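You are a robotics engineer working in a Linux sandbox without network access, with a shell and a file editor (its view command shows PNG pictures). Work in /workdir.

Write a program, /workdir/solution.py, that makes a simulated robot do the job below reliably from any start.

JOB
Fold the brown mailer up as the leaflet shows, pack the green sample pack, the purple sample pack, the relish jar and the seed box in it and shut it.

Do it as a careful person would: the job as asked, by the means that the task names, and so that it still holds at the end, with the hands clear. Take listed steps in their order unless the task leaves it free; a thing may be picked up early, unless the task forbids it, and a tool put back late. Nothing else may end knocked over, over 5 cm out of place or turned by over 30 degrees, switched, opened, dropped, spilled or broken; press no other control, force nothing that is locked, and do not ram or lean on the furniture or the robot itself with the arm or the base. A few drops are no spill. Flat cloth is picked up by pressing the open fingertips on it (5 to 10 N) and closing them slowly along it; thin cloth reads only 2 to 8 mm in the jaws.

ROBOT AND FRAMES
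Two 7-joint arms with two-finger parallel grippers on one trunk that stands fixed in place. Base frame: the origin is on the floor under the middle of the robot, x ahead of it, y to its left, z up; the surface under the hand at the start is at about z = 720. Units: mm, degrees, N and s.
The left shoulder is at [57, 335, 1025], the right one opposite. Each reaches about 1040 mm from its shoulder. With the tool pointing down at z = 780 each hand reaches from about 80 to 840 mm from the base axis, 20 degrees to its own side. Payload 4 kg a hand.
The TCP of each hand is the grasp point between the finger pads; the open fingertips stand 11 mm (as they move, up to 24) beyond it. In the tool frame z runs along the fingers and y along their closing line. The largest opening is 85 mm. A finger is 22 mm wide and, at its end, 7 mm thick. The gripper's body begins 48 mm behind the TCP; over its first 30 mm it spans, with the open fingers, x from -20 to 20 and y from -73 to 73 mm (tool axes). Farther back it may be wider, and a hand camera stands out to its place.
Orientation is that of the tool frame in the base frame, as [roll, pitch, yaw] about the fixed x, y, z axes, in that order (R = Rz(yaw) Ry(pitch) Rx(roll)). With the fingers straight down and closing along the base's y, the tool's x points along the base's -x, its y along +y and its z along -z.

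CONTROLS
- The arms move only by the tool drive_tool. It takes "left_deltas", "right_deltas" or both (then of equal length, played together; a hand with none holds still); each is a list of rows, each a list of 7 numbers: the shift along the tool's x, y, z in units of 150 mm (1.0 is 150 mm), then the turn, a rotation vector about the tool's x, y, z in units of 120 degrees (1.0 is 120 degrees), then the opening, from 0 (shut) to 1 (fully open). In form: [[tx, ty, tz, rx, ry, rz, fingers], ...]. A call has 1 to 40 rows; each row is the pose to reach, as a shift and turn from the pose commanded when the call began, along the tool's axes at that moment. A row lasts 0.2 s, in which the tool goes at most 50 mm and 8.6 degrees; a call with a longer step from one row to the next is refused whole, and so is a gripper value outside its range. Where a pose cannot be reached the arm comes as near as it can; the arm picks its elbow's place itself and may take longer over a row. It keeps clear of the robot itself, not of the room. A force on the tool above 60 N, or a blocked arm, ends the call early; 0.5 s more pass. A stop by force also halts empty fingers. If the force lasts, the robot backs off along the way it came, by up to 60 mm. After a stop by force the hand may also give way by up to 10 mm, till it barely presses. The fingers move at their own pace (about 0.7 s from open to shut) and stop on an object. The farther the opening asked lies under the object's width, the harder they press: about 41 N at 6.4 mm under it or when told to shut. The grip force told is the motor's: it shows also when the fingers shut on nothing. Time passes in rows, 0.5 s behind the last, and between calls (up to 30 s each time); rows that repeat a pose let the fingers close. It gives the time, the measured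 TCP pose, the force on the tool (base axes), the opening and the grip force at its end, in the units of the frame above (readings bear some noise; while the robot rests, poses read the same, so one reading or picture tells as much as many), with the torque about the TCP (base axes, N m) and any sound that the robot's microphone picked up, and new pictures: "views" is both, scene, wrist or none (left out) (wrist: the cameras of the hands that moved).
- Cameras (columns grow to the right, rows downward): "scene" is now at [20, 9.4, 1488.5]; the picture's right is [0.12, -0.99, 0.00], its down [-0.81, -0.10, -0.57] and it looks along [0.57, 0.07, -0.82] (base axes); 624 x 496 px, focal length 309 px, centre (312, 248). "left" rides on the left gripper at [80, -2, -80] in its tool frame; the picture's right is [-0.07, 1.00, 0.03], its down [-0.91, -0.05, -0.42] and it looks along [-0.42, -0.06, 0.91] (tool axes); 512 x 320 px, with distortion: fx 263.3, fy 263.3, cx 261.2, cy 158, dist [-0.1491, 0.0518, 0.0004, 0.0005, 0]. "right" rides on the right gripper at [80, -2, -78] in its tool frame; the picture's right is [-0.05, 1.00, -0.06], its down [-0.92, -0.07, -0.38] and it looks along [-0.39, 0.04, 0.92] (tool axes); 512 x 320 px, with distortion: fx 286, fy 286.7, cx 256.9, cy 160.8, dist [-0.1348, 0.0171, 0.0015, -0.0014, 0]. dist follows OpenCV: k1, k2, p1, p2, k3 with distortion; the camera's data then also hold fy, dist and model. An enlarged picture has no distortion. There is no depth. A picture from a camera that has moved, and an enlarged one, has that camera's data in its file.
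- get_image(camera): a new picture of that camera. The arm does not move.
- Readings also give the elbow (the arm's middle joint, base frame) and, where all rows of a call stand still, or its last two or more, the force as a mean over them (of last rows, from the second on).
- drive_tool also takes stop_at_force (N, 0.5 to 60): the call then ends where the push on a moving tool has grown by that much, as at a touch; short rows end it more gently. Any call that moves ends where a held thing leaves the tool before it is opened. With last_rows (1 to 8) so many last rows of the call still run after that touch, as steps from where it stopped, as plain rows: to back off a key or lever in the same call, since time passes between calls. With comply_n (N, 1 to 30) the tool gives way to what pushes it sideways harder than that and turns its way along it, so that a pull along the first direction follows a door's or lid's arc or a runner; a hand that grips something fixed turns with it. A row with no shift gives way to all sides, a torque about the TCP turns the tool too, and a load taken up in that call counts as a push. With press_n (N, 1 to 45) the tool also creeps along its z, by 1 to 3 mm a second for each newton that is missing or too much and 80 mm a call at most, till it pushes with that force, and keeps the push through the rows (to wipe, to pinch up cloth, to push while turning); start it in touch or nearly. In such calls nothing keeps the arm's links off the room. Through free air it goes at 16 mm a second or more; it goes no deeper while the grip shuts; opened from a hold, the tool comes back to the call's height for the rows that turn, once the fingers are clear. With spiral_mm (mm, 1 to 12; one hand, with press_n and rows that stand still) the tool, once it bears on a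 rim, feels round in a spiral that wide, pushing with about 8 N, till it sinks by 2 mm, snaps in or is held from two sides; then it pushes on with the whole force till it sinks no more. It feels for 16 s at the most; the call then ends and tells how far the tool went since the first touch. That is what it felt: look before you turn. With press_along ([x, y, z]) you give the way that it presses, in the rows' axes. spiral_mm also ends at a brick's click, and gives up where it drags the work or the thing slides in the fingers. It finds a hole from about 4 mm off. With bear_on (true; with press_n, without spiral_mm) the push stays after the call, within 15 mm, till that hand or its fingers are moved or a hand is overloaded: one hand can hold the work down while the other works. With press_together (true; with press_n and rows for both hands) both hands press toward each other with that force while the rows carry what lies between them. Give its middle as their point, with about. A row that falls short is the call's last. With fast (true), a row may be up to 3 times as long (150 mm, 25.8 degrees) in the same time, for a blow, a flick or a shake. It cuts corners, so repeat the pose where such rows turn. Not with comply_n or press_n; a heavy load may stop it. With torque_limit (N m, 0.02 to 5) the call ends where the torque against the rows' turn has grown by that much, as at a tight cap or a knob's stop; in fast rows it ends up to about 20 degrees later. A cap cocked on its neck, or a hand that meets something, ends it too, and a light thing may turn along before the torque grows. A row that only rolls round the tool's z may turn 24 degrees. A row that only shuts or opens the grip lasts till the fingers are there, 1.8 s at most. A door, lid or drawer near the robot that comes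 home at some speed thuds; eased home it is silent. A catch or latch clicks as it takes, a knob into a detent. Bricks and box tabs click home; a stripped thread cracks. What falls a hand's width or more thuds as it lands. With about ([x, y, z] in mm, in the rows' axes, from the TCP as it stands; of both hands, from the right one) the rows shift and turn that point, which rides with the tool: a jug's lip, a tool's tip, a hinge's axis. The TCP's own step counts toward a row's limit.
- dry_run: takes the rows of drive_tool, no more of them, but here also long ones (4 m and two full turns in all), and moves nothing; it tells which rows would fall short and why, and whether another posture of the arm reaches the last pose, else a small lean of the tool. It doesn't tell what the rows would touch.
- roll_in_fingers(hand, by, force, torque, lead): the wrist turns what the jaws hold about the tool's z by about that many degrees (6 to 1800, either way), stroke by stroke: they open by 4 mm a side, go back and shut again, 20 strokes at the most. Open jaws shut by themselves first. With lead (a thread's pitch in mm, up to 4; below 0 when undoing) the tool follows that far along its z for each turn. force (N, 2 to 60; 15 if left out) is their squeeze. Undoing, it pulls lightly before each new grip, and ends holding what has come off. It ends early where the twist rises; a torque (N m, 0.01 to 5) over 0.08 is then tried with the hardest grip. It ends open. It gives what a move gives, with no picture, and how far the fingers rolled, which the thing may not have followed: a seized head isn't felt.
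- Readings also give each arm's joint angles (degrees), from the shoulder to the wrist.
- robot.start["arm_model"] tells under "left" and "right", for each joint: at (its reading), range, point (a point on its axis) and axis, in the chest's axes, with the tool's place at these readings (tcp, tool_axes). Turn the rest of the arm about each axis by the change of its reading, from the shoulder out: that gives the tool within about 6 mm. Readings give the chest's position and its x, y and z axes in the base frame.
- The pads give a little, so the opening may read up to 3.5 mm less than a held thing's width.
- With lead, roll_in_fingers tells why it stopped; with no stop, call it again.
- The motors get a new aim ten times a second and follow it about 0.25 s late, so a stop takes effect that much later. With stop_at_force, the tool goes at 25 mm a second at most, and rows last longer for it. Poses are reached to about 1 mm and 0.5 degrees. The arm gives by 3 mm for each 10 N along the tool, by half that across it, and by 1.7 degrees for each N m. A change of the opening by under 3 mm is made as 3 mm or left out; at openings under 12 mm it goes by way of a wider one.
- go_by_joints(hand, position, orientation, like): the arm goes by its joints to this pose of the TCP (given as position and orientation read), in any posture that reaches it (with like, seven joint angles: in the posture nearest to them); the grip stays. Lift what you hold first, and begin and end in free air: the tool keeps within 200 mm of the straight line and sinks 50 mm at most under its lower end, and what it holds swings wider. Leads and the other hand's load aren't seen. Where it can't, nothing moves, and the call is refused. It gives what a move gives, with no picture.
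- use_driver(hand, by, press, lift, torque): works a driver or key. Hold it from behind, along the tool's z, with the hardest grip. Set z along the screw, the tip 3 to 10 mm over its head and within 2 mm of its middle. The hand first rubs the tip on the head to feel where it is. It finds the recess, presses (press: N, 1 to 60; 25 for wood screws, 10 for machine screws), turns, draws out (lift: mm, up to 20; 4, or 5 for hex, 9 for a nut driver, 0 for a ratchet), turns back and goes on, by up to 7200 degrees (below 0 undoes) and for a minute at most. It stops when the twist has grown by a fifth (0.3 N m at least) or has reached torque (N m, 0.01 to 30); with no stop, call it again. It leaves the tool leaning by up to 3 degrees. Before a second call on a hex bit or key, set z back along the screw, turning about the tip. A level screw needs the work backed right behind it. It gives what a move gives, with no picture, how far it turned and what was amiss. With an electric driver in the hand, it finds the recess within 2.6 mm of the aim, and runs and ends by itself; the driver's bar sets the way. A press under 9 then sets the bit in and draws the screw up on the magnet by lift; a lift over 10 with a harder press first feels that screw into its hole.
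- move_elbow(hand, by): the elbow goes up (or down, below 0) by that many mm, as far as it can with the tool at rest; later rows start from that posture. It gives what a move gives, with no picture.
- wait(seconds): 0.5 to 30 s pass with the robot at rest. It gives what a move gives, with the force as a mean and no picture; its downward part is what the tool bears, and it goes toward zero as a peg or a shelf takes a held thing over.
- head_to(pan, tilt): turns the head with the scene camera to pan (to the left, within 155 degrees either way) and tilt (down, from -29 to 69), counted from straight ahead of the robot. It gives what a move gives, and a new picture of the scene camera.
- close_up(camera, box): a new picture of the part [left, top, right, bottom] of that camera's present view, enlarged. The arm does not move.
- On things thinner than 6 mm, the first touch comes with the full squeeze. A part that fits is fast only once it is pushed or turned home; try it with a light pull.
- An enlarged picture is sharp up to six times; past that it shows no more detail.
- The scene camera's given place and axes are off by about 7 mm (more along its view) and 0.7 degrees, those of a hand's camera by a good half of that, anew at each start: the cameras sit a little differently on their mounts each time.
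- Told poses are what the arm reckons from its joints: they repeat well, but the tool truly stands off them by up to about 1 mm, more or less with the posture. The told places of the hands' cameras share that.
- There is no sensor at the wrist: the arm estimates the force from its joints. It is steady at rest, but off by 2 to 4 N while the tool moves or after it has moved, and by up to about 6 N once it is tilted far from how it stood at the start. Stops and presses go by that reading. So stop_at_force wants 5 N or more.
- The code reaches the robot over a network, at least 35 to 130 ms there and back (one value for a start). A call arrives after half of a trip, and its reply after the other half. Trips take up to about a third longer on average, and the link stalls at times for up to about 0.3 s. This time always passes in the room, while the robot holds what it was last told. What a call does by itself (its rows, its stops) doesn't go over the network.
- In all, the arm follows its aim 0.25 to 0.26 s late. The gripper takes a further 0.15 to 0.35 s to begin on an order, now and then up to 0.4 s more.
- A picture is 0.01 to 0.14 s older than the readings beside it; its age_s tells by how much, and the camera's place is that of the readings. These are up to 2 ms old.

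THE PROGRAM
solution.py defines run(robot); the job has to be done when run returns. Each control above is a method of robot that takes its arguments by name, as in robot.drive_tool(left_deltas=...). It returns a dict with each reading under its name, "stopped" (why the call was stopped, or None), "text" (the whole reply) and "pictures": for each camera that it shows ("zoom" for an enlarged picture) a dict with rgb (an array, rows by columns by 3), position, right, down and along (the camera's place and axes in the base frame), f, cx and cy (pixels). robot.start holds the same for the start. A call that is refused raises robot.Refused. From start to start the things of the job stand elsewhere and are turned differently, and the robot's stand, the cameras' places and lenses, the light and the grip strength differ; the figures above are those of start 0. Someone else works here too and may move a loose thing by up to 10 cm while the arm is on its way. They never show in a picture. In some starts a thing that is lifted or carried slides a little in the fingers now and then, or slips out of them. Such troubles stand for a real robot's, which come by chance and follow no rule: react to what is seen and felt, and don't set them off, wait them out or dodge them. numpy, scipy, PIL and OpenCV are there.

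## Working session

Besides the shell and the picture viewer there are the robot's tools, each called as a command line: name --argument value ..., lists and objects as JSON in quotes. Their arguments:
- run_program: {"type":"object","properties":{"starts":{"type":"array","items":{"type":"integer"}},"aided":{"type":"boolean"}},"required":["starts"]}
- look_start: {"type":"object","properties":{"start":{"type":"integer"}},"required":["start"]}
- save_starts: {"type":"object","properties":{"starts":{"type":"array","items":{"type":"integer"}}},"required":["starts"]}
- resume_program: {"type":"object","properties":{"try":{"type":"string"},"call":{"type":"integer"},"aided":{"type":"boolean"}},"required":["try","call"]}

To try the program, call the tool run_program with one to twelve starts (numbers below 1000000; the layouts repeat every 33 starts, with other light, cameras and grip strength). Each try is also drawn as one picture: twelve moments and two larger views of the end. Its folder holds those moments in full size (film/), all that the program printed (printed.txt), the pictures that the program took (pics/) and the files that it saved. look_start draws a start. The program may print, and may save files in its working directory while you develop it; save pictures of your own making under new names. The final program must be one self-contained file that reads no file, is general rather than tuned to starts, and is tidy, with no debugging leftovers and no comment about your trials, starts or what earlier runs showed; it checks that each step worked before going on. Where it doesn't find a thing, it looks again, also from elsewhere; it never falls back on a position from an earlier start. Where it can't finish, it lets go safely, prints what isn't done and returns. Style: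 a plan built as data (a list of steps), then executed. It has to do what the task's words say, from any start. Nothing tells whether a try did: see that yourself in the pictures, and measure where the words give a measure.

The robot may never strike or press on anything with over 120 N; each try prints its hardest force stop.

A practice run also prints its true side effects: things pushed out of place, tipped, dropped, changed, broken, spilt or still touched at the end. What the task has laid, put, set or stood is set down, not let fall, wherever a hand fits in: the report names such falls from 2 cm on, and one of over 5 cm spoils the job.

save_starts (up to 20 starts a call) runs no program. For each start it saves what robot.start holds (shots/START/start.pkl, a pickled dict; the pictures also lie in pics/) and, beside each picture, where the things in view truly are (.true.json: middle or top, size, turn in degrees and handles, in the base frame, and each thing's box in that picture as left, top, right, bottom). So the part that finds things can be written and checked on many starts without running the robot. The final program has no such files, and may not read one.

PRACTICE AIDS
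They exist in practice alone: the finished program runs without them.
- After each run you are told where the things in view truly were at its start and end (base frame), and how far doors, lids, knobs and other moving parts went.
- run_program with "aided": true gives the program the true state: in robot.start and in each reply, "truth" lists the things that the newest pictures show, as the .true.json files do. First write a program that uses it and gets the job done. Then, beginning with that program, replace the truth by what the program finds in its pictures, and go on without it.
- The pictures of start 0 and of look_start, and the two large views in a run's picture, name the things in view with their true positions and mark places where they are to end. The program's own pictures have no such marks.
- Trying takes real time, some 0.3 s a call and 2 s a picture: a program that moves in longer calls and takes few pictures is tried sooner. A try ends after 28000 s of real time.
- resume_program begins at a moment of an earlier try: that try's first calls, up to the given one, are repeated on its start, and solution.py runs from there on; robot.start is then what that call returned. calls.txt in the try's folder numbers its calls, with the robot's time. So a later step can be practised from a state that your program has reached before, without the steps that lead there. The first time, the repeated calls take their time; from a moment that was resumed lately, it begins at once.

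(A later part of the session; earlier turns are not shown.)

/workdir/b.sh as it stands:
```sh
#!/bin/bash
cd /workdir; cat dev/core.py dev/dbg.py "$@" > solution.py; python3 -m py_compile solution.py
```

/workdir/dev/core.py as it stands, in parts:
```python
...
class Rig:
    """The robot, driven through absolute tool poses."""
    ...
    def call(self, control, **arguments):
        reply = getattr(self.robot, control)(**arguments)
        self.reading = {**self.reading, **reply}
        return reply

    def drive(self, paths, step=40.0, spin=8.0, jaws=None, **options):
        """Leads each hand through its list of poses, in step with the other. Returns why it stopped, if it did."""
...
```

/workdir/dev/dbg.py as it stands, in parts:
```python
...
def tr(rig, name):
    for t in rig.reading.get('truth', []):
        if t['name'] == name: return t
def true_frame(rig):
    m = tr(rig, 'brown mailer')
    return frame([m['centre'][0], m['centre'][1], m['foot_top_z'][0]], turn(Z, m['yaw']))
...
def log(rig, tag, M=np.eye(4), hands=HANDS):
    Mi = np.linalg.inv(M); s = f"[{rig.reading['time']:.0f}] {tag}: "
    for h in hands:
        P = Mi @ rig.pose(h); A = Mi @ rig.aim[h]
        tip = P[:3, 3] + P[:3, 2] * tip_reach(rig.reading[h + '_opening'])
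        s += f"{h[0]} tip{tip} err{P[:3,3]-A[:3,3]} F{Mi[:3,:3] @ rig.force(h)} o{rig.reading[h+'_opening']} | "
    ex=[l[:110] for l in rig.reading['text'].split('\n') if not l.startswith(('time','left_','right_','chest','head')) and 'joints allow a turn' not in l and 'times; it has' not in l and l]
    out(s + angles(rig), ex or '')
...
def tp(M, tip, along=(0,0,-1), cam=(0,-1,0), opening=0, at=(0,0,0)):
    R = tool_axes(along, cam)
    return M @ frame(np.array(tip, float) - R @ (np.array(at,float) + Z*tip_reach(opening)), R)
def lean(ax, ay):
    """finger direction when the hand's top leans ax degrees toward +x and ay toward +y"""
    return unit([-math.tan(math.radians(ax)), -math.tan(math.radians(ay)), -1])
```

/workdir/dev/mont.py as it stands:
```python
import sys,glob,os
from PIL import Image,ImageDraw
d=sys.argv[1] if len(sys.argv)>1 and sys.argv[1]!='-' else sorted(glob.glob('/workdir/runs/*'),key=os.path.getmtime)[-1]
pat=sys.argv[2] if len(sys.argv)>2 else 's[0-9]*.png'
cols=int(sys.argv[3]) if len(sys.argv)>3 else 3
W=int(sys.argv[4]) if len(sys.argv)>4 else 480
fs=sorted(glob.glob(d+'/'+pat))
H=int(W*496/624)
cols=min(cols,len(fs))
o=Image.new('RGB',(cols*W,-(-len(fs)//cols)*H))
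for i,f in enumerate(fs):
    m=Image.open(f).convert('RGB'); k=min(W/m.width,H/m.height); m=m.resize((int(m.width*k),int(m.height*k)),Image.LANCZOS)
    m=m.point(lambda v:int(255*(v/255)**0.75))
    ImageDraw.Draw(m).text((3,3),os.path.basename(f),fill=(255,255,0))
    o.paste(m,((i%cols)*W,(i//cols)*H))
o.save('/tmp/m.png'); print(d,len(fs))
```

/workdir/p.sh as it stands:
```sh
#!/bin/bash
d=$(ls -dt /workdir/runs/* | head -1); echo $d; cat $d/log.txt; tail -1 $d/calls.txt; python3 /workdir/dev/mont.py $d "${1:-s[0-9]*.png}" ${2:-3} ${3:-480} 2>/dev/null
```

View /tmp/m.png

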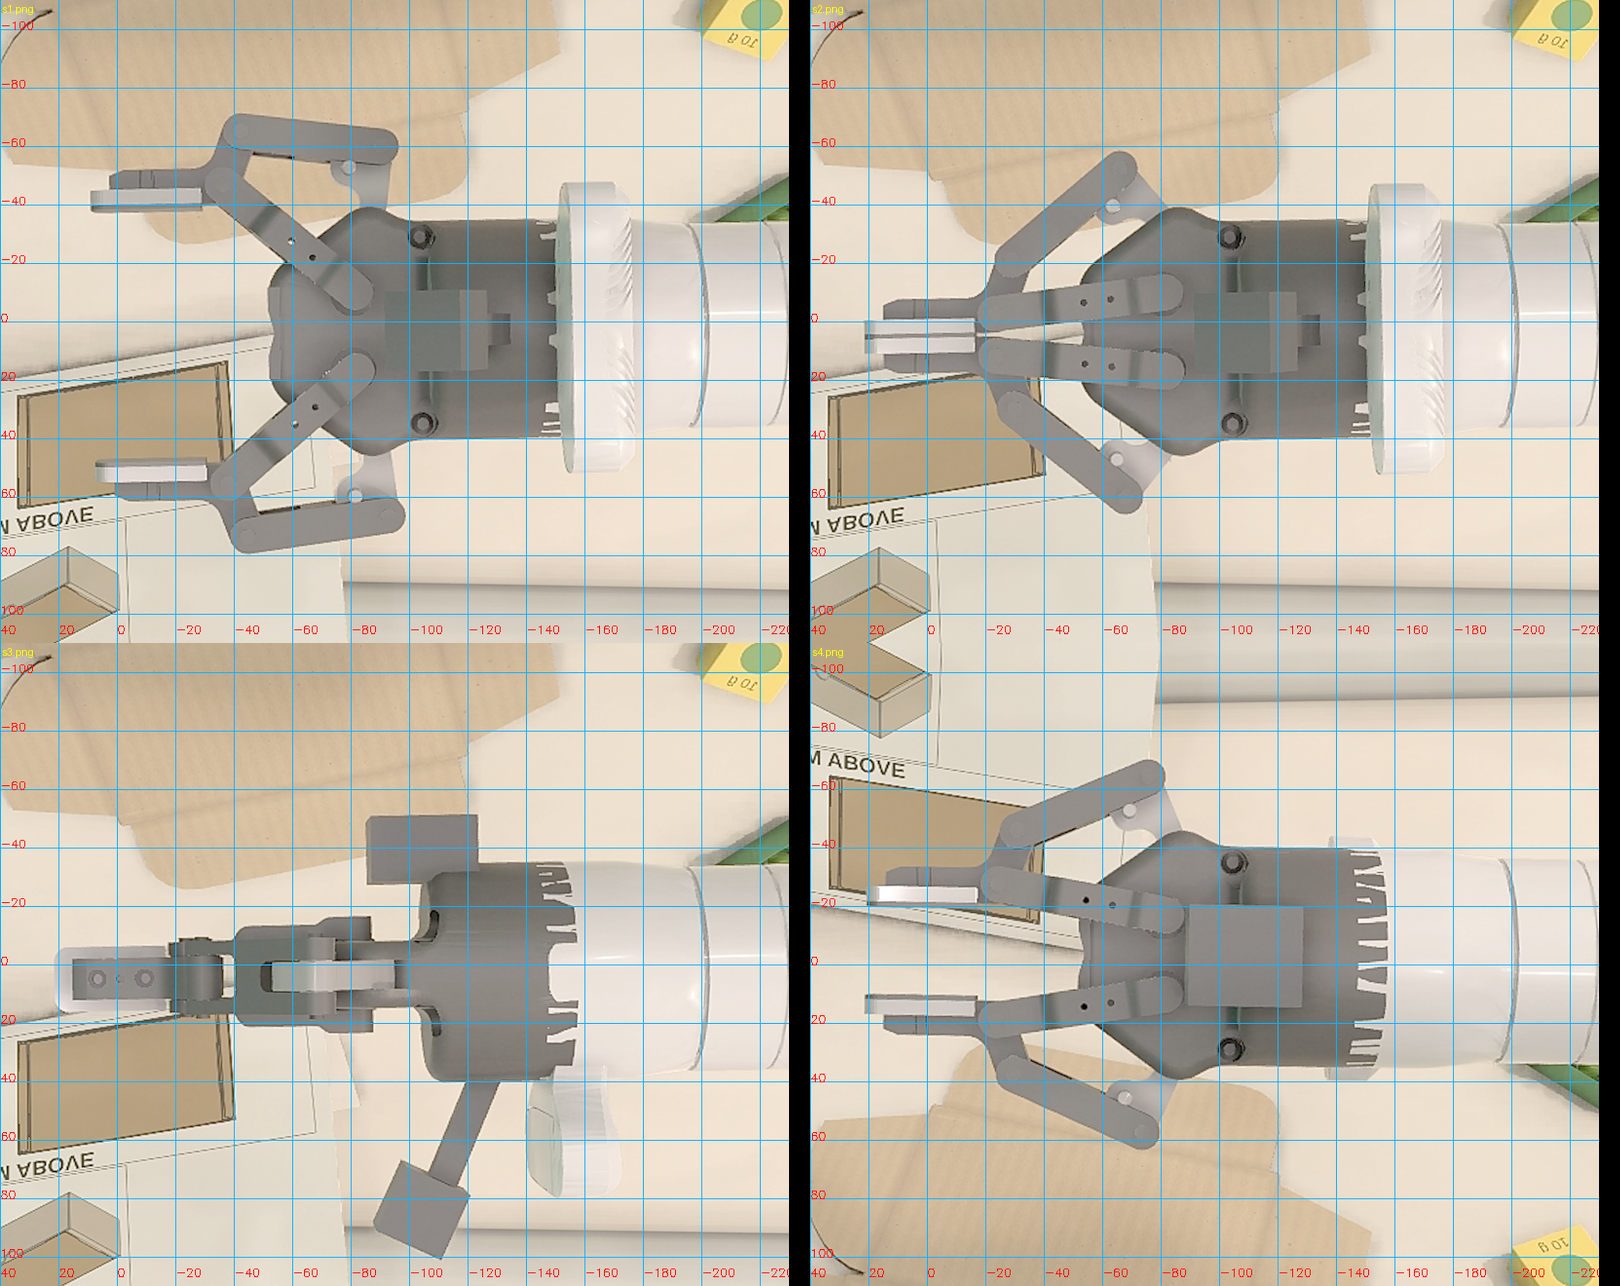

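```bash
cd /workdir; cat > dev/e3.py <<'E'
def run(robot):
    g = Rig(robot); M = true_frame(g)
    L=lambda p:tp(M,p,lean(-30,0))
    g.drive({'left':[L((-50,0,60)),L((-50,0,15))],'right':[tp(M,(55,-135,60)),tp(M,(55,-135,10))]},jaws={'left':0,'right':0})
    g.drive({'left':[L((-50,0,-4))],'right':[tp(M,(55,-130,1))]},step=4); log(g,'down',M)
    for y in (-125,-124,-123,-122,-121):
        g.drive({'right':[tp(M,(55,y,1))]}); log(g,f'y{y}',M,['right'])
    def arc(a,r): return tp(M,(55,-56.5-11-r*math.cos(math.radians(a)),1+r*math.sin(math.radians(a))))
    r=121-67.5
    for a in (5,10,20,30,40,50):
        g.drive({'right':[arc(a-5,r),arc(a,r)]},step=3); log(g,f'a{a}',M,['right'])
    g.drive({'right':[tp(M,(55,-140,45))]},step=5); log(g,'rel',M,['right'])
    g.call('wait',seconds=5); log(g,'wait',M,['right'])
E
./b.sh dev/e3.py
```

```text
(no output)
```

run_program --starts '[2]' --aided true

```text
start 2: the program ran to its end; ended at 25 s after 15 calls; force stops 0; side effects: sample box is still touched; picture: runs/007_start2/film.png
truly, at the start (base frame, mm): brown mailer middle [462.0, -13.0, 722.0], turned -110.0 degrees; sample pack middle [705.0, -333.0, 738.0], turned -49.0 degrees; brown mailer inside top [466.0, -14.0, 723.0], turned -110.0 degrees; sample pack middle [737.0, 140.0, 738.0], turned -112.0 degrees; relish jar middle [702.0, 282.0, 738.0], turned -94.0 degrees; seed box middle [558.0, -293.0, 729.0], turned 107.0 degrees; brown mailer left inner wall middle [527.0, 168.0, 722.0], turned to 0.0 degrees (shut 90.0, open 0.0); brown mailer left wall top middle [516.0, 138.0, 722.0], turned to 0.0 degrees (shut 90.0, open 0.0); brown mailer left outer wall middle [505.0, 107.0, 722.0], turned to -0.0 degrees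 (shut 90.0, open 0.0); brown mailer left back ear middle [582.0, 72.0, 722.0], turned to 0.0 degrees (shut 90.0, open 0.0); brown mailer left front ear middle [423.0, 128.0, 722.0], turned to -0.0 degrees (shut 90.0, open 0.0); brown mailer left lid wing middle [659.0, 32.0, 722.0], turned to 0.0 degrees (shut 90.0, open 0.0); brown mailer right back ear middle [501.0, -154.0, 722.0], turned to 0.0 degrees (shut 90.0, open 0.0); brown mailer right lid wing middle [586.0, -172.0, 722.0], turned to 0.0 degrees (shut 90.0, open 0.0); brown mailer back wall middle [543.0, -42.0, 722.0], turned to -0.0 degrees (shut 90.0, open 0.0); brown mailer front wall middle [382.0, 16.0, 722.0], turned to 0.0 degrees (shut 90.0, open 0.0)
truly, at the end (base frame, mm): brown mailer middle [464.0, -14.0, 722.0], turned -109.0 degrees; sample pack middle [705.0, -333.0, 738.0], turned -49.0 degrees; brown mailer inside top [468.0, -15.0, 723.0], turned -109.0 degrees; sample pack middle [737.0, 140.0, 738.0], turned -112.0 degrees; relish jar middle [702.0, 282.0, 738.0], turned -94.0 degrees; seed box middle [558.0, -293.0, 729.0], turned 107.0 degrees; brown mailer left outer wall middle [506.0, 107.0, 722.0], turned to 0.0 degrees (shut 90.0, open 0.0); brown mailer left wall top middle [516.0, 137.0, 722.0], turned to -0.0 degrees (shut 90.0, open 0.0); brown mailer front wall middle [383.0, 14.0, 723.0], turned to 1.1 degrees (shut 90.0, open 0.0); brown mailer left back ear middle [583.0, 72.0, 722.0], turned to 0.0 degrees (shut 90.0, open 0.0); brown mailer left front ear middle [424.0, 127.0, 723.0], turned to 0.0 degrees (shut 90.0, open 0.0); brown mailer back wall middle [545.0, -42.0, 722.0], turned to 0.0 degrees (shut 90.0, open 0.0); brown mailer right front ear middle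 [345.0, -99.0, 723.0], turned to 0.0 degrees (shut 90.0, open 0.0); brown mailer left inner wall middle [527.0, 167.0, 722.0], turned to -0.0 degrees (shut 90.0, open 0.0); brown mailer right outer wall middle [422.0, -134.0, 722.0], turned to -0.0 degrees (shut 90.0, open 0.0); brown mailer left lid wing middle [660.0, 33.0, 722.0], turned to 0.0 degrees (shut 90.0, open 0.0)
truly, parts that move: brown mailer left inner wall turns from 90 (shut) to 0 (open) degrees: 0 at the start, 0 to 0 on the way, -0 at the end; brown mailer left wall top turns from 90 (shut) to 0 (open) degrees: 0 at the start, 0 to 0 on the way, -0 at the end; brown mailer left outer wall turns from 90 (shut) to 0 (open) degrees: -0 at the start, -0 to -0 on the way, 0 at the end; brown mailer left back ear turns from 90 (shut) to 0 (open) degrees: 0 at the start, 0 to 0 on the way, 0 at the end; brown mailer left front ear turns from 90 (shut) to 0 (open) degrees: -0 at the start, -0 to -0 on the way, 0 at the end; brown mailer left lid wing turns from 90 (shut) to 0 (open) degrees: 0 at the start, 0 to 0 on the way, 0 at the end; brown mailer right back ear turns from 90 (shut) to 0 (open) degrees: 0 at the start, 0 to 0 on the way, 0 at the end; brown mailer right lid wing turns from 90 (shut) to 0 (open) degrees: 0 at the start, 0 to 0 on the way, 0 at the end
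```

```bash
cd /workdir; ./p.sh
```

```text
/workdir/runs/007_start2
[5] down: l tip[-49.8   0.8   4. ] err[0.2 0.8 8. ] F[-1.   0.3 16. ] o0.0 | r tip[  54.8 -131.1    1.2] err[-0.1 -1.   0.2] F[-2.1 -1.1  3.2] o0.0 | M462,-13,722 y-110 t0  
[6] y-125: r tip[  54.7 -124.9    1.4] err[-0.2  0.2  0.4] F[-0.8 -1.4  2.7] o0.0 | M462,-13,722 y-110 t0  
[6] y-124: r tip[  54.5 -124.7    1.6] err[-0.4 -0.6  0.6] F[-0.3 -1.7  2. ] o0.0 | M462,-13,722 y-110 t0  
[7] y-123: r tip[  54.7 -124.2    1.6] err[-0.2 -1.   0.6] F[-1.1 -3.2  1.8] o0.0 | M463,-13,722 y-110 t0  
[8] y-122: r tip[  55.4 -123.1    1.9] err[ 0.4 -1.   0.9] F[-0.1 -3.9  2.3] o0.0 | M463,-13,722 y-109 t0  
[9] y-121: r tip[  55.2 -122.5    1.7] err[ 0.3 -1.4  0.7] F[-0.4 -3.6  1.9] o0.0 | M464,-14,722 y-109 t0  
[10] a5: r tip[  54.7 -121.3    6.5] err[-0.3 -0.4  0.9] F[-0.7  0.1  1.2] o0.0 | M464,-14,722 y-109 t0 fW=1 
[11] a10: r tip[  54.4 -120.2   10.6] err[-0.5  0.1  0.3] F[-1.7 -2.2  0.7] o0.0 | M464,-14,722 y-109 t0 fW=1 
[13] a20: r tip[  54.3 -118.9   19.9] err[-0.6 -1.1  0.6] F[-1.4 -0.4  1.1] o0.0 | M464,-14,722 y-109 t0 fW=1 
[14] a30: r tip[  54.3 -113.9   28.2] err[-0.6 -0.   0.5] F[-0.3 -1.3  0. ] o0.0 | M464,-14,722 y-109 t0 fW=1 
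[16] a40: r tip[  54.4 -108.7   35.6] err[-0.5 -0.1  0.2] F[-2.1 -1.   1.1] o0.0 | M464,-14,722 y-109 t0 fW=1 
[17] a50: r tip[  54.5 -102.2   42.8] err[-0.4 -0.2  0.9] F[-2.5 -0.7  0.4] o0.0 | M464,-14,722 y-109 t0 fW=1 
[19] rel: r tip[  54.6 -140.3   45.9] err[-0.3 -0.3  0.9] F[-1.  -0.9 -0.5] o0.0 | M464,-14,722 y-109 t0 fW=1 
[25] wait: r tip[  54.6 -140.    45.8] err[-0.3  0.1  0.8] F[-1.  -0.8 -0.6] o0.0 | M464,-14,722 y-109 t0 fW=1 
15 25.1 s wait
```

```bash
cd /workdir; cat > dev/e3.py <<'E'
def run(robot):
    g = Rig(robot); M = true_frame(g)
    L=lambda p:tp(M,p,lean(-35,0))
    x=28
    g.drive({'left':[L((10,20,60)),L((10,20,15))],'right':[tp(M,(x,-135,60)),tp(M,(x,-135,10))]},jaws={'left':0,'right':0})
    g.drive({'left':[L((10,20,-10))],'right':[tp(M,(x,-130,0))]},step=5); log(g,'down',M)
    for y in (-125,-123,-121):
        g.drive({'right':[tp(M,(x,y,0))]}); log(g,f'y{y}',M,['right'])
    def arc(a,r): return tp(M,(x,-56.5-11-r*math.cos(math.radians(a)),r*math.sin(math.radians(a))))
    r=121-67.5
    for a in (3,6,10,20,30,40,50):
        g.drive({'right':[arc(a-3,r),arc(a,r)]},step=3); log(g,f'a{a}',M,['right'])
    g.drive({'right':[tp(M,(x,-140,45))]},step=10); log(g,'rel',M,['right'])
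    g.call('wait',seconds=3); log(g,'wait',M,['right'])
E
./b.sh dev/e3.py
```

```text
(no output)
```

run_program --starts '[2]' --aided true

```text
start 2: the program ran to its end; ended at 21 s after 14 calls; force stops 0; side effects: sample box is still touched; picture: runs/008_start2/film.png
truly, at the start (base frame, mm): brown mailer middle [462.0, -13.0, 722.0], turned -110.0 degrees; sample pack middle [705.0, -333.0, 738.0], turned -49.0 degrees; brown mailer inside top [466.0, -14.0, 723.0], turned -110.0 degrees; sample pack middle [737.0, 140.0, 738.0], turned -112.0 degrees; relish jar middle [702.0, 282.0, 738.0], turned -94.0 degrees; seed box middle [558.0, -293.0, 729.0], turned 107.0 degrees; brown mailer left inner wall middle [527.0, 168.0, 722.0], turned to 0.0 degrees (shut 90.0, open 0.0); brown mailer left wall top middle [516.0, 138.0, 722.0], turned to 0.0 degrees (shut 90.0, open 0.0); brown mailer left outer wall middle [505.0, 107.0, 722.0], turned to -0.0 degrees (shut 90.0, open 0.0); brown mailer left back ear middle [582.0, 72.0, 722.0], turned to 0.0 degrees (shut 90.0, open 0.0); brown mailer left front ear middle [423.0, 128.0, 722.0], turned to -0.0 degrees (shut 90.0, open 0.0); brown mailer left lid wing middle [659.0, 32.0, 722.0], turned to 0.0 degrees (shut 90.0, open 0.0); brown mailer right back ear middle [501.0, -154.0, 722.0], turned to 0.0 degrees (shut 90.0, open 0.0); brown mailer right lid wing middle [586.0, -172.0, 722.0], turned to 0.0 degrees (shut 90.0, open 0.0); brown mailer back wall middle [543.0, -42.0, 722.0], turned to -0.0 degrees (shut 90.0, open 0.0); brown mailer front wall middle [382.0, 16.0, 722.0], turned to 0.0 degrees (shut 90.0, open 0.0)
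truly, at the end (base frame, mm): brown mailer middle [464.0, -15.0, 722.0], turned -110.0 degrees; sample pack middle [705.0, -333.0, 738.0], turned -49.0 degrees; brown mailer inside top [468.0, -16.0, 723.0], turned -110.0 degrees; sample pack middle [737.0, 140.0, 738.0], turned -112.0 degrees; relish jar middle [702.0, 282.0, 738.0], turned -94.0 degrees; seed box middle [558.0, -293.0, 729.0], turned 107.0 degrees; brown mailer back wall middle [544.0, -43.0, 722.0], turned to 0.0 degrees (shut 90.0, open 0.0); brown mailer front wall middle [384.0, 14.0, 723.0], turned to 1.3 degrees (shut 90.0, open 0.0); brown mailer left outer wall middle [507.0, 105.0, 722.0], turned to 0.0 degrees (shut 90.0, open 0.0); brown mailer right front ear middle [344.0, -99.0, 723.0], turned to 0.0 degrees (shut 90.0, open 0.0); brown mailer left back ear middle [583.0, 70.0, 722.0], turned to 0.0 degrees (shut 90.0, open 0.0); brown mailer right outer wall middle [421.0, -135.0, 722.0], turned to 0.0 degrees (shut 90.0, open 0.0); brown mailer right back ear middle [503.0, -156.0, 722.0], turned to 0.0 degrees (shut 90.0, open 0.0); brown mailer lid middle [623.0, -72.0, 722.0], turned to -0.0 degrees (shut 90.0, open 0.0); brown mailer left front ear middle [425.0, 127.0, 723.0], turned to 0.0 degrees (shut 90.0, open 0.0); brown mailer left wall top middle [518.0, 136.0, 722.0], turned to -0.0 degrees (shut 90.0, open 0.0)
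truly, parts that move: brown mailer left inner wall turns from 90 (shut) to 0 (open) degrees: 0 at the start, 0 to 0 on the way, 0 at the end; brown mailer left wall top turns from 90 (shut) to 0 (open) degrees: 0 at the start, 0 to 0 on the way, -0 at the end; brown mailer left outer wall turns from 90 (shut) to 0 (open) degrees: -0 at the start, -0 to -0 on the way, 0 at the end; brown mailer left back ear turns from 90 (shut) to 0 (open) degrees: 0 at the start, 0 to 0 on the way, 0 at the end; brown mailer left front ear turns from 90 (shut) to 0 (open) degrees: -0 at the start, -0 to -0 on the way, 0 at the end; brown mailer left lid wing turns from 90 (shut) to 0 (open) degrees: 0 at the start, 0 to 0 on the way, 0 at the end; brown mailer right back ear turns from 90 (shut) to 0 (open) degrees: 0 at the start, 0 to 0 on the way, 0 at the end; brown mailer right lid wing turns from 90 (shut) to 0 (open) degrees: 0 at the start, 0 to 0 on the way, 0 at the end
```

```bash
cd /workdir; ./p.sh
```

```text
/workdir/runs/008_start2
[5] down: l tip[10.4 21.4  4.5] err[ 0.4  1.4 14.4] F[-3.7 -2.2 27.3] o0.0 | r tip[  27.6 -130.8    0.6] err[-0.3 -0.8  0.6] F[-1.7 -0.8  2.7] o0.0 | M463,-14,722 y-110 t0  
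[6] y-125: r tip[  27.8 -124.9    0.6] err[-0.1  0.   0.6] F[-1.5 -1.7  2.6] o0.0 | M463,-14,722 y-110 t0  
[7] y-123: r tip[  27.5 -124.     1.2] err[-0.4 -1.   1.2] F[-0.8 -1.9  2.2] o0.0 | M463,-14,722 y-110 t0  
[8] y-121: r tip[  27.7 -123.4    0.4] err[-0.2 -2.4  0.4] F[-1.  -3.1  3.5] o0.0 | M463,-14,722 y-110 t0  
[9] a3: r tip[  27.8 -122.8    2.3] err[-0.1 -1.8 -0.5] F[ 0.1 -3.5  1.2] o0.0 | M464,-14,722 y-110 t0 fW=1 
[10] a6: r tip[  27.9 -122.6    5.2] err[-0.  -1.8 -0.4] F[-1.2 -2.9  1.1] o0.0 | M464,-15,722 y-110 t0 fW=2 
[11] a10: r tip[  27.7 -120.6    9.3] err[-0.2 -0.5  0. ] F[-1.9 -0.8  0.9] o0.0 | M464,-15,722 y-110 t0 fW=1 
[12] a20: r tip[  28.1 -118.5   19.1] err[ 0.1 -0.8  0.8] F[-2.  -1.3  1.7] o0.0 | M464,-15,722 y-110 t0 fW=1 
[14] a30: r tip[  27.7 -114.2   27.5] err[-0.2 -0.5  0.8] F[-1.7 -0.2  0.6] o0.0 | M464,-15,722 y-110 t0 fW=1 
[15] a40: r tip[  27.2 -109.2   35.1] err[-0.7 -0.8  0.7] F[-1.1 -0.9  0.8] o0.0 | M464,-15,722 y-110 t0 fW=1 
[16] a50: r tip[  27.5 -102.4   41.5] err[-0.4 -0.5  0.6] F[-0.5 -1.2  1.2] o0.0 | M464,-15,722 y-110 t0 fW=1 
[18] rel: r tip[  27.5 -141.    45.9] err[-0.4 -1.1  0.9] F[-2.1 -1.5  1.8] o0.0 | M464,-15,722 y-110 t0 fW=1 
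[21] wait: r tip[  27.6 -140.8   45.7] err[-0.3 -0.8  0.7] F[-2.2 -1.5  1.7] o0.0 | M464,-15,722 y-110 t0 fW=1 
14 21.4 s wait
```

```bash
cd /workdir; cat > dev/e3.py <<'E'
def run(robot):
    g = Rig(robot); M = true_frame(g)
    L=lambda p:tp(M,p,lean(-35,0))
    x=28
    g.drive({'left':[L((10,20,60)),L((10,20,15))],'right':[tp(M,(x,-135,60)),tp(M,(x,-135,10))]},jaws={'left':0,'right':0})
    g.drive({'left':[L((10,20,-10))],'right':[tp(M,(x,-130,-1))]},step=5); log(g,'down',M)
    for y in (-123,-121,-119,-117,-115):
        g.drive({'right':[tp(M,(x,y,-1))]*3}); log(g,f'y{y}',M)
    def arc(a,r): return tp(M,(x,-56.5-11-r*math.cos(math.radians(a)),r*math.sin(math.radians(a))))
    r=115-67.5
    for a in (3,6,10,20,30,40,50):
        g.drive({'right':[arc(a-3,r),arc(a,r)]},step=3); log(g,f'a{a}',M)
    g.drive({'right':[tp(M,(x,-140,45))]},step=10); log(g,'rel',M,['right'])
    g.call('wait',seconds=3); log(g,'wait',M,['right'])
E
./b.sh dev/e3.py
```

```text
(no output)
```

run_program --starts '[2]' --aided true

```text
start 2: the program ran to its end; ended at 24 s after 16 calls; force stops 0; side effects: sample box is still touched; picture: runs/009_start2/film.png
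truly, at the start (base frame, mm): brown mailer middle [462.0, -13.0, 722.0], turned -110.0 degrees; sample pack middle [705.0, -333.0, 738.0], turned -49.0 degrees; brown mailer inside top [466.0, -14.0, 723.0], turned -110.0 degrees; sample pack middle [737.0, 140.0, 738.0], turned -112.0 degrees; relish jar middle [702.0, 282.0, 738.0], turned -94.0 degrees; seed box middle [558.0, -293.0, 729.0], turned 107.0 degrees; brown mailer left inner wall middle [527.0, 168.0, 722.0], turned to 0.0 degrees (shut 90.0, open 0.0); brown mailer left wall top middle [516.0, 138.0, 722.0], turned to 0.0 degrees (shut 90.0, open 0.0); brown mailer left outer wall middle [505.0, 107.0, 722.0], turned to -0.0 degrees (shut 90.0, open 0.0); brown mailer left back ear middle [582.0, 72.0, 722.0], turned to 0.0 degrees (shut 90.0, open 0.0); brown mailer left front ear middle [423.0, 128.0, 722.0], turned to -0.0 degrees (shut 90.0, open 0.0); brown mailer left lid wing middle [659.0, 32.0, 722.0], turned to 0.0 degrees (shut 90.0, open 0.0); brown mailer right back ear middle [501.0, -154.0, 722.0], turned to 0.0 degrees (shut 90.0, open 0.0); brown mailer right lid wing middle [586.0, -172.0, 722.0], turned to 0.0 degrees (shut 90.0, open 0.0); brown mailer back wall middle [543.0, -42.0, 722.0], turned to -0.0 degrees (shut 90.0, open 0.0); brown mailer front wall middle [382.0, 16.0, 722.0], turned to 0.0 degrees (shut 90.0, open 0.0)
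truly, at the end (base frame, mm): brown mailer middle [467.0, -16.0, 722.0], turned -109.0 degrees; sample pack middle [705.0, -333.0, 738.0], turned -49.0 degrees; brown mailer inside top [471.0, -17.0, 723.0], turned -109.0 degrees; sample pack middle [737.0, 140.0, 738.0], turned -112.0 degrees; relish jar middle [702.0, 282.0, 738.0], turned -94.0 degrees; seed box middle [558.0, -293.0, 729.0], turned 107.0 degrees; brown mailer back wall middle [548.0, -44.0, 722.0], turned to 0.0 degrees (shut 90.0, open 0.0); brown mailer front wall middle [387.0, 12.0, 722.0], turned to 0.7 degrees (shut 90.0, open 0.0); brown mailer left outer wall middle [509.0, 105.0, 722.0], turned to 0.1 degrees (shut 90.0, open 0.0); brown mailer right front ear middle [348.0, -101.0, 722.0], turned to 0.0 degrees (shut 90.0, open 0.0); brown mailer left back ear middle [586.0, 70.0, 722.0], turned to 0.0 degrees (shut 90.0, open 0.0); brown mailer right outer wall middle [425.0, -136.0, 722.0], turned to 0.0 degrees (shut 90.0, open 0.0); brown mailer right back ear middle [507.0, -157.0, 722.0], turned to 0.0 degrees (shut 90.0, open 0.0); brown mailer lid middle [627.0, -72.0, 722.0], turned to -0.0 degrees (shut 90.0, open 0.0); brown mailer left front ear middle [427.0, 125.0, 722.0], turned to 0.0 degrees (shut 90.0, open 0.0); brown mailer left wall top middle [520.0, 135.0, 722.0], turned to -0.0 degrees (shut 90.0, open 0.0)
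truly, parts that move: brown mailer left inner wall turns from 90 (shut) to 0 (open) degrees: 0 at the start, 0 to 0 on the way, 0 at the end; brown mailer left wall top turns from 90 (shut) to 0 (open) degrees: 0 at the start, 0 to 0 on the way, -0 at the end; brown mailer left outer wall turns from 90 (shut) to 0 (open) degrees: -0 at the start, -0 to 0.1 on the way, 0.1 at the end; brown mailer left back ear turns from 90 (shut) to 0 (open) degrees: 0 at the start, 0 to 0 on the way, 0 at the end; brown mailer left front ear turns from 90 (shut) to 0 (open) degrees: -0 at the start, -0 to -0 on the way, 0 at the end; brown mailer left lid wing turns from 90 (shut) to 0 (open) degrees: 0 at the start, 0 to 0 on the way, 0 at the end; brown mailer right back ear turns from 90 (shut) to 0 (open) degrees: 0 at the start, 0 to 0 on the way, 0 at the end; brown mailer right lid wing turns from 90 (shut) to 0 (open) degrees: 0 at the start, 0 to 0 on the way, 0 at the end
```

```bash
cd /workdir; ./p.sh
```

```text
/workdir/runs/009_start2
[5] down: l tip[10.2 21.2  4.5] err[ 0.1  1.2 14.4] F[-3.6 -2.3 26.7] o0.0 | r tip[  27.5 -131.2    0.6] err[-0.5 -1.2  1.6] F[ 0.  -1.5  5.5] o0.0 | M463,-14,722 y-110 t0  
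[6] y-123: l tip[10.3 21.4  4.5] err[ 0.1  1.4 14.4] F[-3.5 -2.1 27. ] o0.0 | r tip[  27.6 -123.7    0.7] err[-0.4 -0.6  1.7] F[ 0.4 -2.9  4.8] o0.0 | M463,-14,722 y-110 t0  
[7] y-121: l tip[10.3 21.7  4.5] err[ 0.2  1.6 14.4] F[-3.4 -1.8 26.8] o0.0 | r tip[  27.7 -123.5    0.8] err[-0.2 -2.3  1.8] F[-0.3 -4.4  4.8] o0.0 | M463,-14,722 y-110 t0  
[9] y-119: l tip[10.3 22.3  4.3] err[ 0.2  2.2 14.2] F[-3.5 -1.1 26.3] o0.0 | r tip[  27.9 -122.4    0.6] err[-0.1 -3.2  1.6] F[ 0.7 -6.8  4.7] o0.0 | M464,-14,722 y-110 t0  
[10] y-117: l tip[10.3 23.5  4.5] err[ 0.2  3.3 14.4] F[-4.2 -0.9 27.9] o0.0 | r tip[  27.8 -121.4    0.8] err[-0.2 -4.2  1.8] F[-0.1 -7.3  5. ] o0.0 | M465,-15,722 y-110 t0  
[11] y-115: l tip[10.1 24.5  4.3] err[-0.1  4.3 14.2] F[-3.9  0.7 26.7] o0.0 | r tip[  27.9 -120.3    0.7] err[-0.1 -5.1  1.7] F[-0.2 -8.3  4.7] o0.0 | M466,-15,722 y-110 t0  
[12] a3: l tip[10.3 25.2  4.4] err[ 0.1  4.9 14.3] F[-4.6  1.4 26.5] o0.0 | r tip[  28.2 -119.5    1.7] err[ 0.2 -4.3 -0.7] F[-1.  -7.3  2.2] o0.0 | M467,-15,722 y-109 t0 fW=1 
[13] a6: l tip[10.3 25.3  4.4] err[ 0.2  5.1 14.3] F[-4.4  1.5 26.4] o0.0 | r tip[  28.4 -119.1    3.7] err[ 0.4 -4.1 -1.2] F[-3.4 -8.3  0.5] o0.0 | M467,-16,722 y-109 t0 fW=3 
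[14] a10: l tip[10.3 25.6  4.4] err[ 0.2  5.4 14.3] F[-4.   1.7 26.1] o0.0 | r tip[  28.6 -118.5    7. ] err[ 0.6 -4.  -1.2] F[-0.4 -7.2 -0.4] o0.0 | M467,-16,722 y-109 t0 fW=5 
[15] a20: l tip[10.3 25.6  4.4] err[ 0.2  5.4 14.3] F[-4.1  1.6 26.3] o0.0 | r tip[  28.  -112.3   17.3] err[-0.  -0.2  1.1] F[-1.2 -0.7  1.3] o0.0 | M467,-16,722 y-109 t0 fW=1 
[17] a30: l tip[10.3 25.6  4.4] err[ 0.2  5.4 14.3] F[-4.1  1.6 26.4] o0.0 | r tip[  28.1 -108.6   24.4] err[0.1 0.1 0.7] F[-1.1 -2.   1.4] o0.0 | M467,-16,722 y-109 t0 fW=1 
[18] a40: l tip[10.3 25.6  4.4] err[ 0.2  5.4 14.3] F[-4.   1.7 26.2] o0.0 | r tip[  27.8 -104.7   31.2] err[-0.1 -0.8  0.7] F[-2.1 -2.6  1.5] o0.0 | M467,-16,722 y-109 t0 fW=1 
[19] a50: l tip[10.3 25.6  4.4] err[ 0.2  5.4 14.3] F[-4.   1.6 26.2] o0.0 | r tip[ 28.  -98.3  36.7] err[-0.  -0.2  0.4] F[-0.6 -1.7  0. ] o0.0 | M467,-16,722 y-109 t0 fW=1 
[21] rel: r tip[  28.3 -140.5   46. ] err[ 0.4 -0.5  1. ] F[-1.5 -0.3  1.5] o0.0 | M467,-16,722 y-109 t0 fW=1 
[24] wait: r tip[  28.3 -140.3   45.8] err[ 0.4 -0.3  0.8] F[-1.4 -0.1  1.4] o0.0 | M467,-16,722 y-109 t0 fW=1 
16 24.3 s wait
```

```bash
cd /workdir; cat > dev/e3.py <<'E'
def run(robot):
    g = Rig(robot); M = true_frame(g)
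    x=28
    L=lambda p:tp(M,p,lean(-35,10))
    g.drive({'left':[L((10,30,60))],'right':[tp(M,(x,-135,60))]},jaws={'left':0,'right':0})
    for name,cam,op,at,ln,pre in (('side',(0,-1,0),0,(-11,0,0),0,14),('outer',(1,0,0),0,(0,-6.5,0),0,14),('inner',(1,0,0),70,(0,35,0),-4,14)):
        M = true_frame(g)
        R=lambda y,z:tp(M,(x,y,z),lean(0,ln),cam,op,at)
        g.drive({'left':[L((10,30,15))],'right':[R(-125,40),R(-122,10)]},jaws={'right':op})
        g.drive({'left':[L((10,30,-15))],'right':[R(-120,-1)]},step=8); log(g,name,M)
        g.drive({'right':[R(-114.5+pre,-1)]},step=6); log(g,'push',M)
        def arc(a): return R(-56.5-(58-pre)*math.cos(math.radians(a)),(58-pre/2)*math.sin(math.radians(a)))
        g.drive({'right':[arc(a) for a in (5,10,20)]}); log(g,'20',M,['right'])
        g.drive({'right':[arc(a) for a in (30,40)]}); log(g,'40',M,['right'])
        g.drive({'right':[arc(a) for a in (50,60)]}); log(g,'60',M,['right'])
        g.drive({'right':[R(-125,70)]},step=20); log(g,'rel',M,['right'])
        if tr(g,'brown mailer front wall')['now']>4: break
        g.drive({'left':[L((10,30,15))]})
E
./b.sh dev/e3.py
```

```text
(no output)
```

run_program --starts '[2]' --aided true

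```text
start 2: the program ran to its end; ended at 33 s after 25 calls; force stops 0; side effects: the hand isn't clear of sample box; picture: runs/010_start2/film.png
truly, at the start (base frame, mm): brown mailer middle [462.0, -13.0, 722.0], turned -110.0 degrees; sample pack middle [705.0, -333.0, 738.0], turned -49.0 degrees; brown mailer inside top [466.0, -14.0, 723.0], turned -110.0 degrees; sample pack middle [737.0, 140.0, 738.0], turned -112.0 degrees; relish jar middle [702.0, 282.0, 738.0], turned -94.0 degrees; seed box middle [558.0, -293.0, 729.0], turned 107.0 degrees; brown mailer left inner wall middle [527.0, 168.0, 722.0], turned to 0.0 degrees (shut 90.0, open 0.0); brown mailer left wall top middle [516.0, 138.0, 722.0], turned to 0.0 degrees (shut 90.0, open 0.0); brown mailer left outer wall middle [505.0, 107.0, 722.0], turned to -0.0 degrees (shut 90.0, open 0.0); brown mailer left back ear middle [582.0, 72.0, 722.0], turned to 0.0 degrees (shut 90.0, open 0.0); brown mailer left front ear middle [423.0, 128.0, 722.0], turned to -0.0 degrees (shut 90.0, open 0.0); brown mailer left lid wing middle [659.0, 32.0, 722.0], turned to 0.0 degrees (shut 90.0, open 0.0); brown mailer right back ear middle [501.0, -154.0, 722.0], turned to 0.0 degrees (shut 90.0, open 0.0); brown mailer right lid wing middle [586.0, -172.0, 722.0], turned to 0.0 degrees (shut 90.0, open 0.0); brown mailer back wall middle [543.0, -42.0, 722.0], turned to -0.0 degrees (shut 90.0, open 0.0); brown mailer front wall middle [382.0, 16.0, 722.0], turned to 0.0 degrees (shut 90.0, open 0.0)
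truly, at the end (base frame, mm): brown mailer middle [466.0, -15.0, 722.0], turned -109.0 degrees; sample pack middle [705.0, -333.0, 738.0], turned -49.0 degrees; brown mailer inside top [469.0, -16.0, 724.0], turned -109.0 degrees; sample pack middle [737.0, 140.0, 738.0], turned -112.0 degrees; relish jar middle [702.0, 282.0, 738.0], turned -94.0 degrees; seed box middle [558.0, -293.0, 729.0], turned 107.0 degrees; brown mailer back wall middle [547.0, -42.0, 722.0], turned to 0.0 degrees (shut 90.0, open 0.0); brown mailer front wall middle [385.0, 13.0, 722.0], turned to 0.2 degrees (shut 90.0, open 0.0); brown mailer right front ear middle [348.0, -101.0, 722.0], turned to 0.0 degrees (shut 90.0, open 0.0); brown mailer left back ear middle [584.0, 72.0, 722.0], turned to 0.1 degrees (shut 90.0, open 0.0); brown mailer left outer wall middle [506.0, 106.0, 722.0], turned to 0.0 degrees (shut 90.0, open 0.0); brown mailer right back ear middle [507.0, -155.0, 722.0], turned to 0.0 degrees (shut 90.0, open 0.0); brown mailer right outer wall middle [425.0, -135.0, 722.0], turned to 0.0 degrees (shut 90.0, open 0.0); brown mailer lid middle [626.0, -69.0, 722.0], turned to -0.0 degrees (shut 90.0, open 0.0); brown mailer left wall top middle [517.0, 137.0, 722.0], turned to 0.0 degrees (shut 90.0, open 0.0); brown mailer left front ear middle [424.0, 126.0, 722.0], turned to 0.0 degrees (shut 90.0, open 0.0)
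truly, parts that move: brown mailer left inner wall turns from 90 (shut) to 0 (open) degrees: 0 at the start, 0 to 0 on the way, 0 at the end; brown mailer left wall top turns from 90 (shut) to 0 (open) degrees: 0 at the start, 0 to 0 on the way, 0 at the end; brown mailer left outer wall turns from 90 (shut) to 0 (open) degrees: -0 at the start, -0 to 0.1 on the way, 0 at the end; brown mailer left back ear turns from 90 (shut) to 0 (open) degrees: 0 at the start, 0 to 0.1 on the way, 0.1 at the end; brown mailer left front ear turns from 90 (shut) to 0 (open) degrees: -0 at the start, -0 to -0 on the way, 0 at the end; brown mailer left lid wing turns from 90 (shut) to 0 (open) degrees: 0 at the start, 0 to 0 on the way, 0 at the end; brown mailer right back ear turns from 90 (shut) to 0 (open) degrees: 0 at the start, 0 to 0 on the way, 0 at the end; brown mailer right lid wing turns from 90 (shut) to 0 (open) degrees: 0 at the start, 0 to 0 on the way, 0 at the end
```

```bash
cd /workdir; ./p.sh
```

```text
/workdir/runs/010_start2
[5] side: l tip[10.7 32.3  5.1] err[ 0.5  2.2 19.9] F[-2.6 -6.4 35.7] o0.0 | r tip[  27.2 -131.5    0.7] err[-0.8 -0.5  1.7] F[-2.4 -1.7  2.7] o0.0 | M464,-15,722 y-110 t0  
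[7] push: l tip[10.4 36.6  5. ] err[ 0.2  6.2 19.9] F[-2.2  0.1 32. ] o0.0 | r tip[  28.4 -118.1    0.8] err[ 0.3 -6.4  1.8] F[ 1.7 -9.8  4.8] o0.0 | M468,-16,722 y-109 t0  
[8] 20: r tip[  28.3 -109.6   17.8] err[ 0.3 -0.8  0.4] F[-1.  -1.   0.7] o0.0 | M469,-17,722 y-109 t0  
[9] 40: r tip[  28.1 -102.    32.9] err[ 0.1 -0.8  0.2] F[-0.3 -0.3  0.2] o0.0 | M469,-17,722 y-109 t0  
[10] 60: r tip[ 27.9 -90.1  44.1] err[-0.1 -0.6 -0. ] F[-0.8 -1.5  0.1] o0.0 | M469,-17,722 y-109 t0  
[12] rel: r tip[  28.4 -136.4   70.2] err[ 0.4 -0.4  0.2] F[-2.2 -1.   0.4] o0.0 | M469,-17,722 y-109 t0  
[17] outer: l tip[10.8 31.4  5.1] err[ 0.6  1.3 20. ] F[-5.3 -6.3 38.3] o0.0 | r tip[  28.  -127.5    0.8] err[ 0.  -0.9  1.8] F[-2.  -1.2  4.2] o0.0 | M465,-15,722 y-109 t0  
[18] push: l tip[10.9 34.5  5. ] err[ 0.7  4.2 19.9] F[-3.  -0.7 35.3] o0.0 | r tip[  27.9 -113.9    0.6] err[-0.1 -6.6  1.6] F[ -0.3 -11.3   4.3] o0.0 | M468,-16,722 y-109 t0  
[20] 20: r tip[  27.8 -104.8   18. ] err[-0.2 -0.3  0.6] F[-1.6 -0.3 -0.4] o0.0 | M469,-17,722 y-109 t0  
[21] 40: r tip[ 28.2 -97.5  33.1] err[ 0.2 -0.7  0.4] F[-0.7 -0.5  1. ] o0.0 | M469,-17,722 y-109 t0  
[22] 60: r tip[ 27.8 -85.6  45. ] err[-0.2 -0.5  0.9] F[-1.3 -0.   1.8] o0.0 | M469,-17,722 y-109 t0  
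[23] rel: r tip[  28.  -132.2   70.3] err[ 0.1 -0.7  0.3] F[-0.2 -0.5 -0.3] o0.0 | M469,-17,722 y-109 t0  
[26] inner: l tip[10.9 31.4  5. ] err[ 0.7  1.2 19.9] F[-4.  -6.1 37.1] o0.0 | r tip[ 27.7 -86.4   3.4] err[-0.3 -1.3  1.7] F[-2.1 -1.9  3.7] o70.7 | M466,-15,722 y-109 t0  
[28] push: l tip[10.8 35.1  4.9] err[ 0.6  4.8 19.8] F[-2.  -0.1 34.1] o0.0 | r tip[ 27.9 -71.4   2.8] err[-0.1 -5.7  0.8] F[ -0.7 -10.1   4. ] o72.0 | M470,-17,722 y-109 t0  
[29] 20: r tip[ 28.3 -62.2  20.2] err[0.3 0.7 0.2] F[-2.  -1.6  1. ] o70.4 | M471,-18,722 y-109 t0  
[30] 40: r tip[ 27.8 -55.6  35.6] err[-0.2 -0.3  0.2] F[-1.5 -1.6  1. ] o70.4 | M471,-18,722 y-109 t0  
[31] 60: r tip[ 27.6 -43.9  47.1] err[-0.3 -0.3  0.3] F[-1.3 -1.   0.7] o70.4 | M471,-18,722 y-109 t0  
[32] rel: r tip[ 28.3 -90.1  72.7] err[ 0.3 -0.   0.1] F[-0.8 -0.8  0. ] o70.4 | M471,-18,722 y-109 t0  
25 33.2 s drive_tool
```

```bash
cd /workdir; cat > dev/e3.py <<'E'
def run(robot):
    g = Rig(robot); M = true_frame(g)
    x=28
    L=lambda p:tp(M,p,lean(-35,10))
    g.drive({'left':[L((10,30,60))],'right':[tp(M,(x,-135,60))]},jaws={'left':0,'right':0})
    for name,cam,op,at,ln,pre,mode in (('outer',(1,0,0),0,(0,-6.5,0),3,22,0),('outer',(1,0,0),0,(0,-6.5,0),3,16,1),('inner',(1,0,0),70,(0,35,0),-4,16,1),('inner',(1,0,0),70,(0,35,0),-4,16,0)):
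        M = true_frame(g)
        R=lambda y,z:tp(M,(x,y,z),lean(0,ln),cam,op,at)
        g.drive({'left':[L((10,30,15))],'right':[R(-125,40),R(-122,10)]},jaws={'right':op})
        g.drive({'left':[L((10,30,-15))],'right':[R(-120,-1)]},step=8); log(g,name,M)
        g.drive({'right':[R(-114.5+pre,-1)]},step=6); log(g,'push',M)
        def arc(a): return R(-56.5+pre/3-(58-pre*2/3)*math.cos(math.radians(a)),(58-pre/3)*math.sin(math.radians(a)))
        if mode:
            g.drive({'right':[arc(a) for a in (20,45,70)]},fast=True); log(g,'70',M,['right'])
        else:
            for a in (3,6,6,9,12,15,18):
                g.drive({'right':[arc(a)]}); log(g,f'a{a} {tr(g,"brown mailer front wall")["now"]}',M,['right'])
        g.drive({'right':[R(-125,70)]},step=20); log(g,'rel',M,['right'])
        if tr(g,'brown mailer front wall')['now']>4: break
        g.drive({'left':[L((10,30,15))]})
E
./b.sh dev/e3.py
```

```text
(no output)
```

run_program --starts '[2]' --aided true

```text
start 2: the program ran to its end; ended at 44 s after 37 calls; force stops 0; side effects: the hand isn't clear of sample box; picture: runs/011_start2/film.png
truly, at the start (base frame, mm): brown mailer middle [462.0, -13.0, 722.0], turned -110.0 degrees; sample pack middle [705.0, -333.0, 738.0], turned -49.0 degrees; brown mailer inside top [466.0, -14.0, 723.0], turned -110.0 degrees; sample pack middle [737.0, 140.0, 738.0], turned -112.0 degrees; relish jar middle [702.0, 282.0, 738.0], turned -94.0 degrees; seed box middle [558.0, -293.0, 729.0], turned 107.0 degrees; brown mailer left inner wall middle [527.0, 168.0, 722.0], turned to 0.0 degrees (shut 90.0, open 0.0); brown mailer left wall top middle [516.0, 138.0, 722.0], turned to 0.0 degrees (shut 90.0, open 0.0);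 brown mailer left outer wall middle [505.0, 107.0, 722.0], turned to -0.0 degrees (shut 90.0, open 0.0); brown mailer left back ear middle [582.0, 72.0, 722.0], turned to 0.0 degrees (shut 90.0, open 0.0); brown mailer left front ear middle [423.0, 128.0, 722.0], turned to -0.0 degrees (shut 90.0, open 0.0); brown mailer left lid wing middle [659.0, 32.0, 722.0], turned to 0.0 degrees (shut 90.0, open 0.0); brown mailer right back ear middle [501.0, -154.0, 722.0], turned to 0.0 degrees (shut 90.0, open 0.0); brown mailer right lid wing middle [586.0, -172.0, 722.0], turned to 0.0 degrees (shut 90.0, open 0.0); brown mailer back wall middle [543.0, -42.0, 722.0], turned to -0.0 degrees (shut 90.0, open 0.0); brown mailer front wall middle [382.0, 16.0, 722.0], turned to 0.0 degrees (shut 90.0, open 0.0)
truly, at the end (base frame, mm): brown mailer middle [470.0, -16.0, 722.0], turned -108.0 degrees; sample pack middle [705.0, -333.0, 738.0], turned -49.0 degrees; brown mailer inside top [474.0, -17.0, 724.0], turned -108.0 degrees; sample pack middle [737.0, 140.0, 738.0], turned -112.0 degrees; relish jar middle [702.0, 282.0, 738.0], turned -94.0 degrees; seed box middle [558.0, -293.0, 729.0], turned 107.0 degrees; brown mailer back wall middle [552.0, -42.0, 722.0], turned to -0.0 degrees (shut 90.0, open 0.0); brown mailer front wall middle [389.0, 10.0, 723.0], turned to 2.6 degrees (shut 90.0, open 0.0); brown mailer right front ear middle [353.0, -105.0, 723.0], turned to -0.1 degrees (shut 90.0, open 0.0); brown mailer left back ear middle [587.0, 72.0, 722.0], turned to 0.1 degrees (shut 90.0, open 0.0); brown mailer left outer wall middle [509.0, 105.0, 722.0], turned to 0.4 degrees (shut 90.0, open 0.0); brown mailer right back ear middle [514.0, -156.0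, 722.0], turned to 0.1 degrees (shut 90.0, open 0.0); brown mailer right outer wall middle [431.0, -138.0, 722.0], turned to 0.2 degrees (shut 90.0, open 0.0); brown mailer lid middle [631.0, -68.0, 722.0], turned to -0.0 degrees (shut 90.0, open 0.0); brown mailer left wall top middle [519.0, 136.0, 722.0], turned to -0.0 degrees (shut 90.0, open 0.0); brown mailer left front ear middle [427.0, 124.0, 723.0], turned to -0.0 degrees (shut 90.0, open 0.0)
truly, parts that move: brown mailer left inner wall turns from 90 (shut) to 0 (open) degrees: 0 at the start, 0 to 0 on the way, 0 at the end; brown mailer left wall top turns from 90 (shut) to 0 (open) degrees: 0 at the start, 0 to 0 on the way, -0 at the end; brown mailer left outer wall turns from 90 (shut) to 0 (open) degrees: -0 at the start, -0 to 0.4 on the way, 0.4 at the end; brown mailer left back ear turns from 90 (shut) to 0 (open) degrees: 0 at the start, 0 to 0.1 on the way, 0.1 at the end; brown mailer left front ear turns from 90 (shut) to 0 (open) degrees: -0 at the start, -0 to 0.1 on the way, -0 at the end; brown mailer left lid wing turns from 90 (shut) to 0 (open) degrees: 0 at the start, 0 to 0 on the way, 0 at the end; brown mailer right back ear turns from 90 (shut) to 0 (open) degrees: 0 at the start, 0 to 0.1 on the way, 0.1 at the end; brown mailer right lid wing turns from 90 (shut) to 0 (open) degrees: 0 at the start, 0 to 0 on the way, 0 at the end
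```

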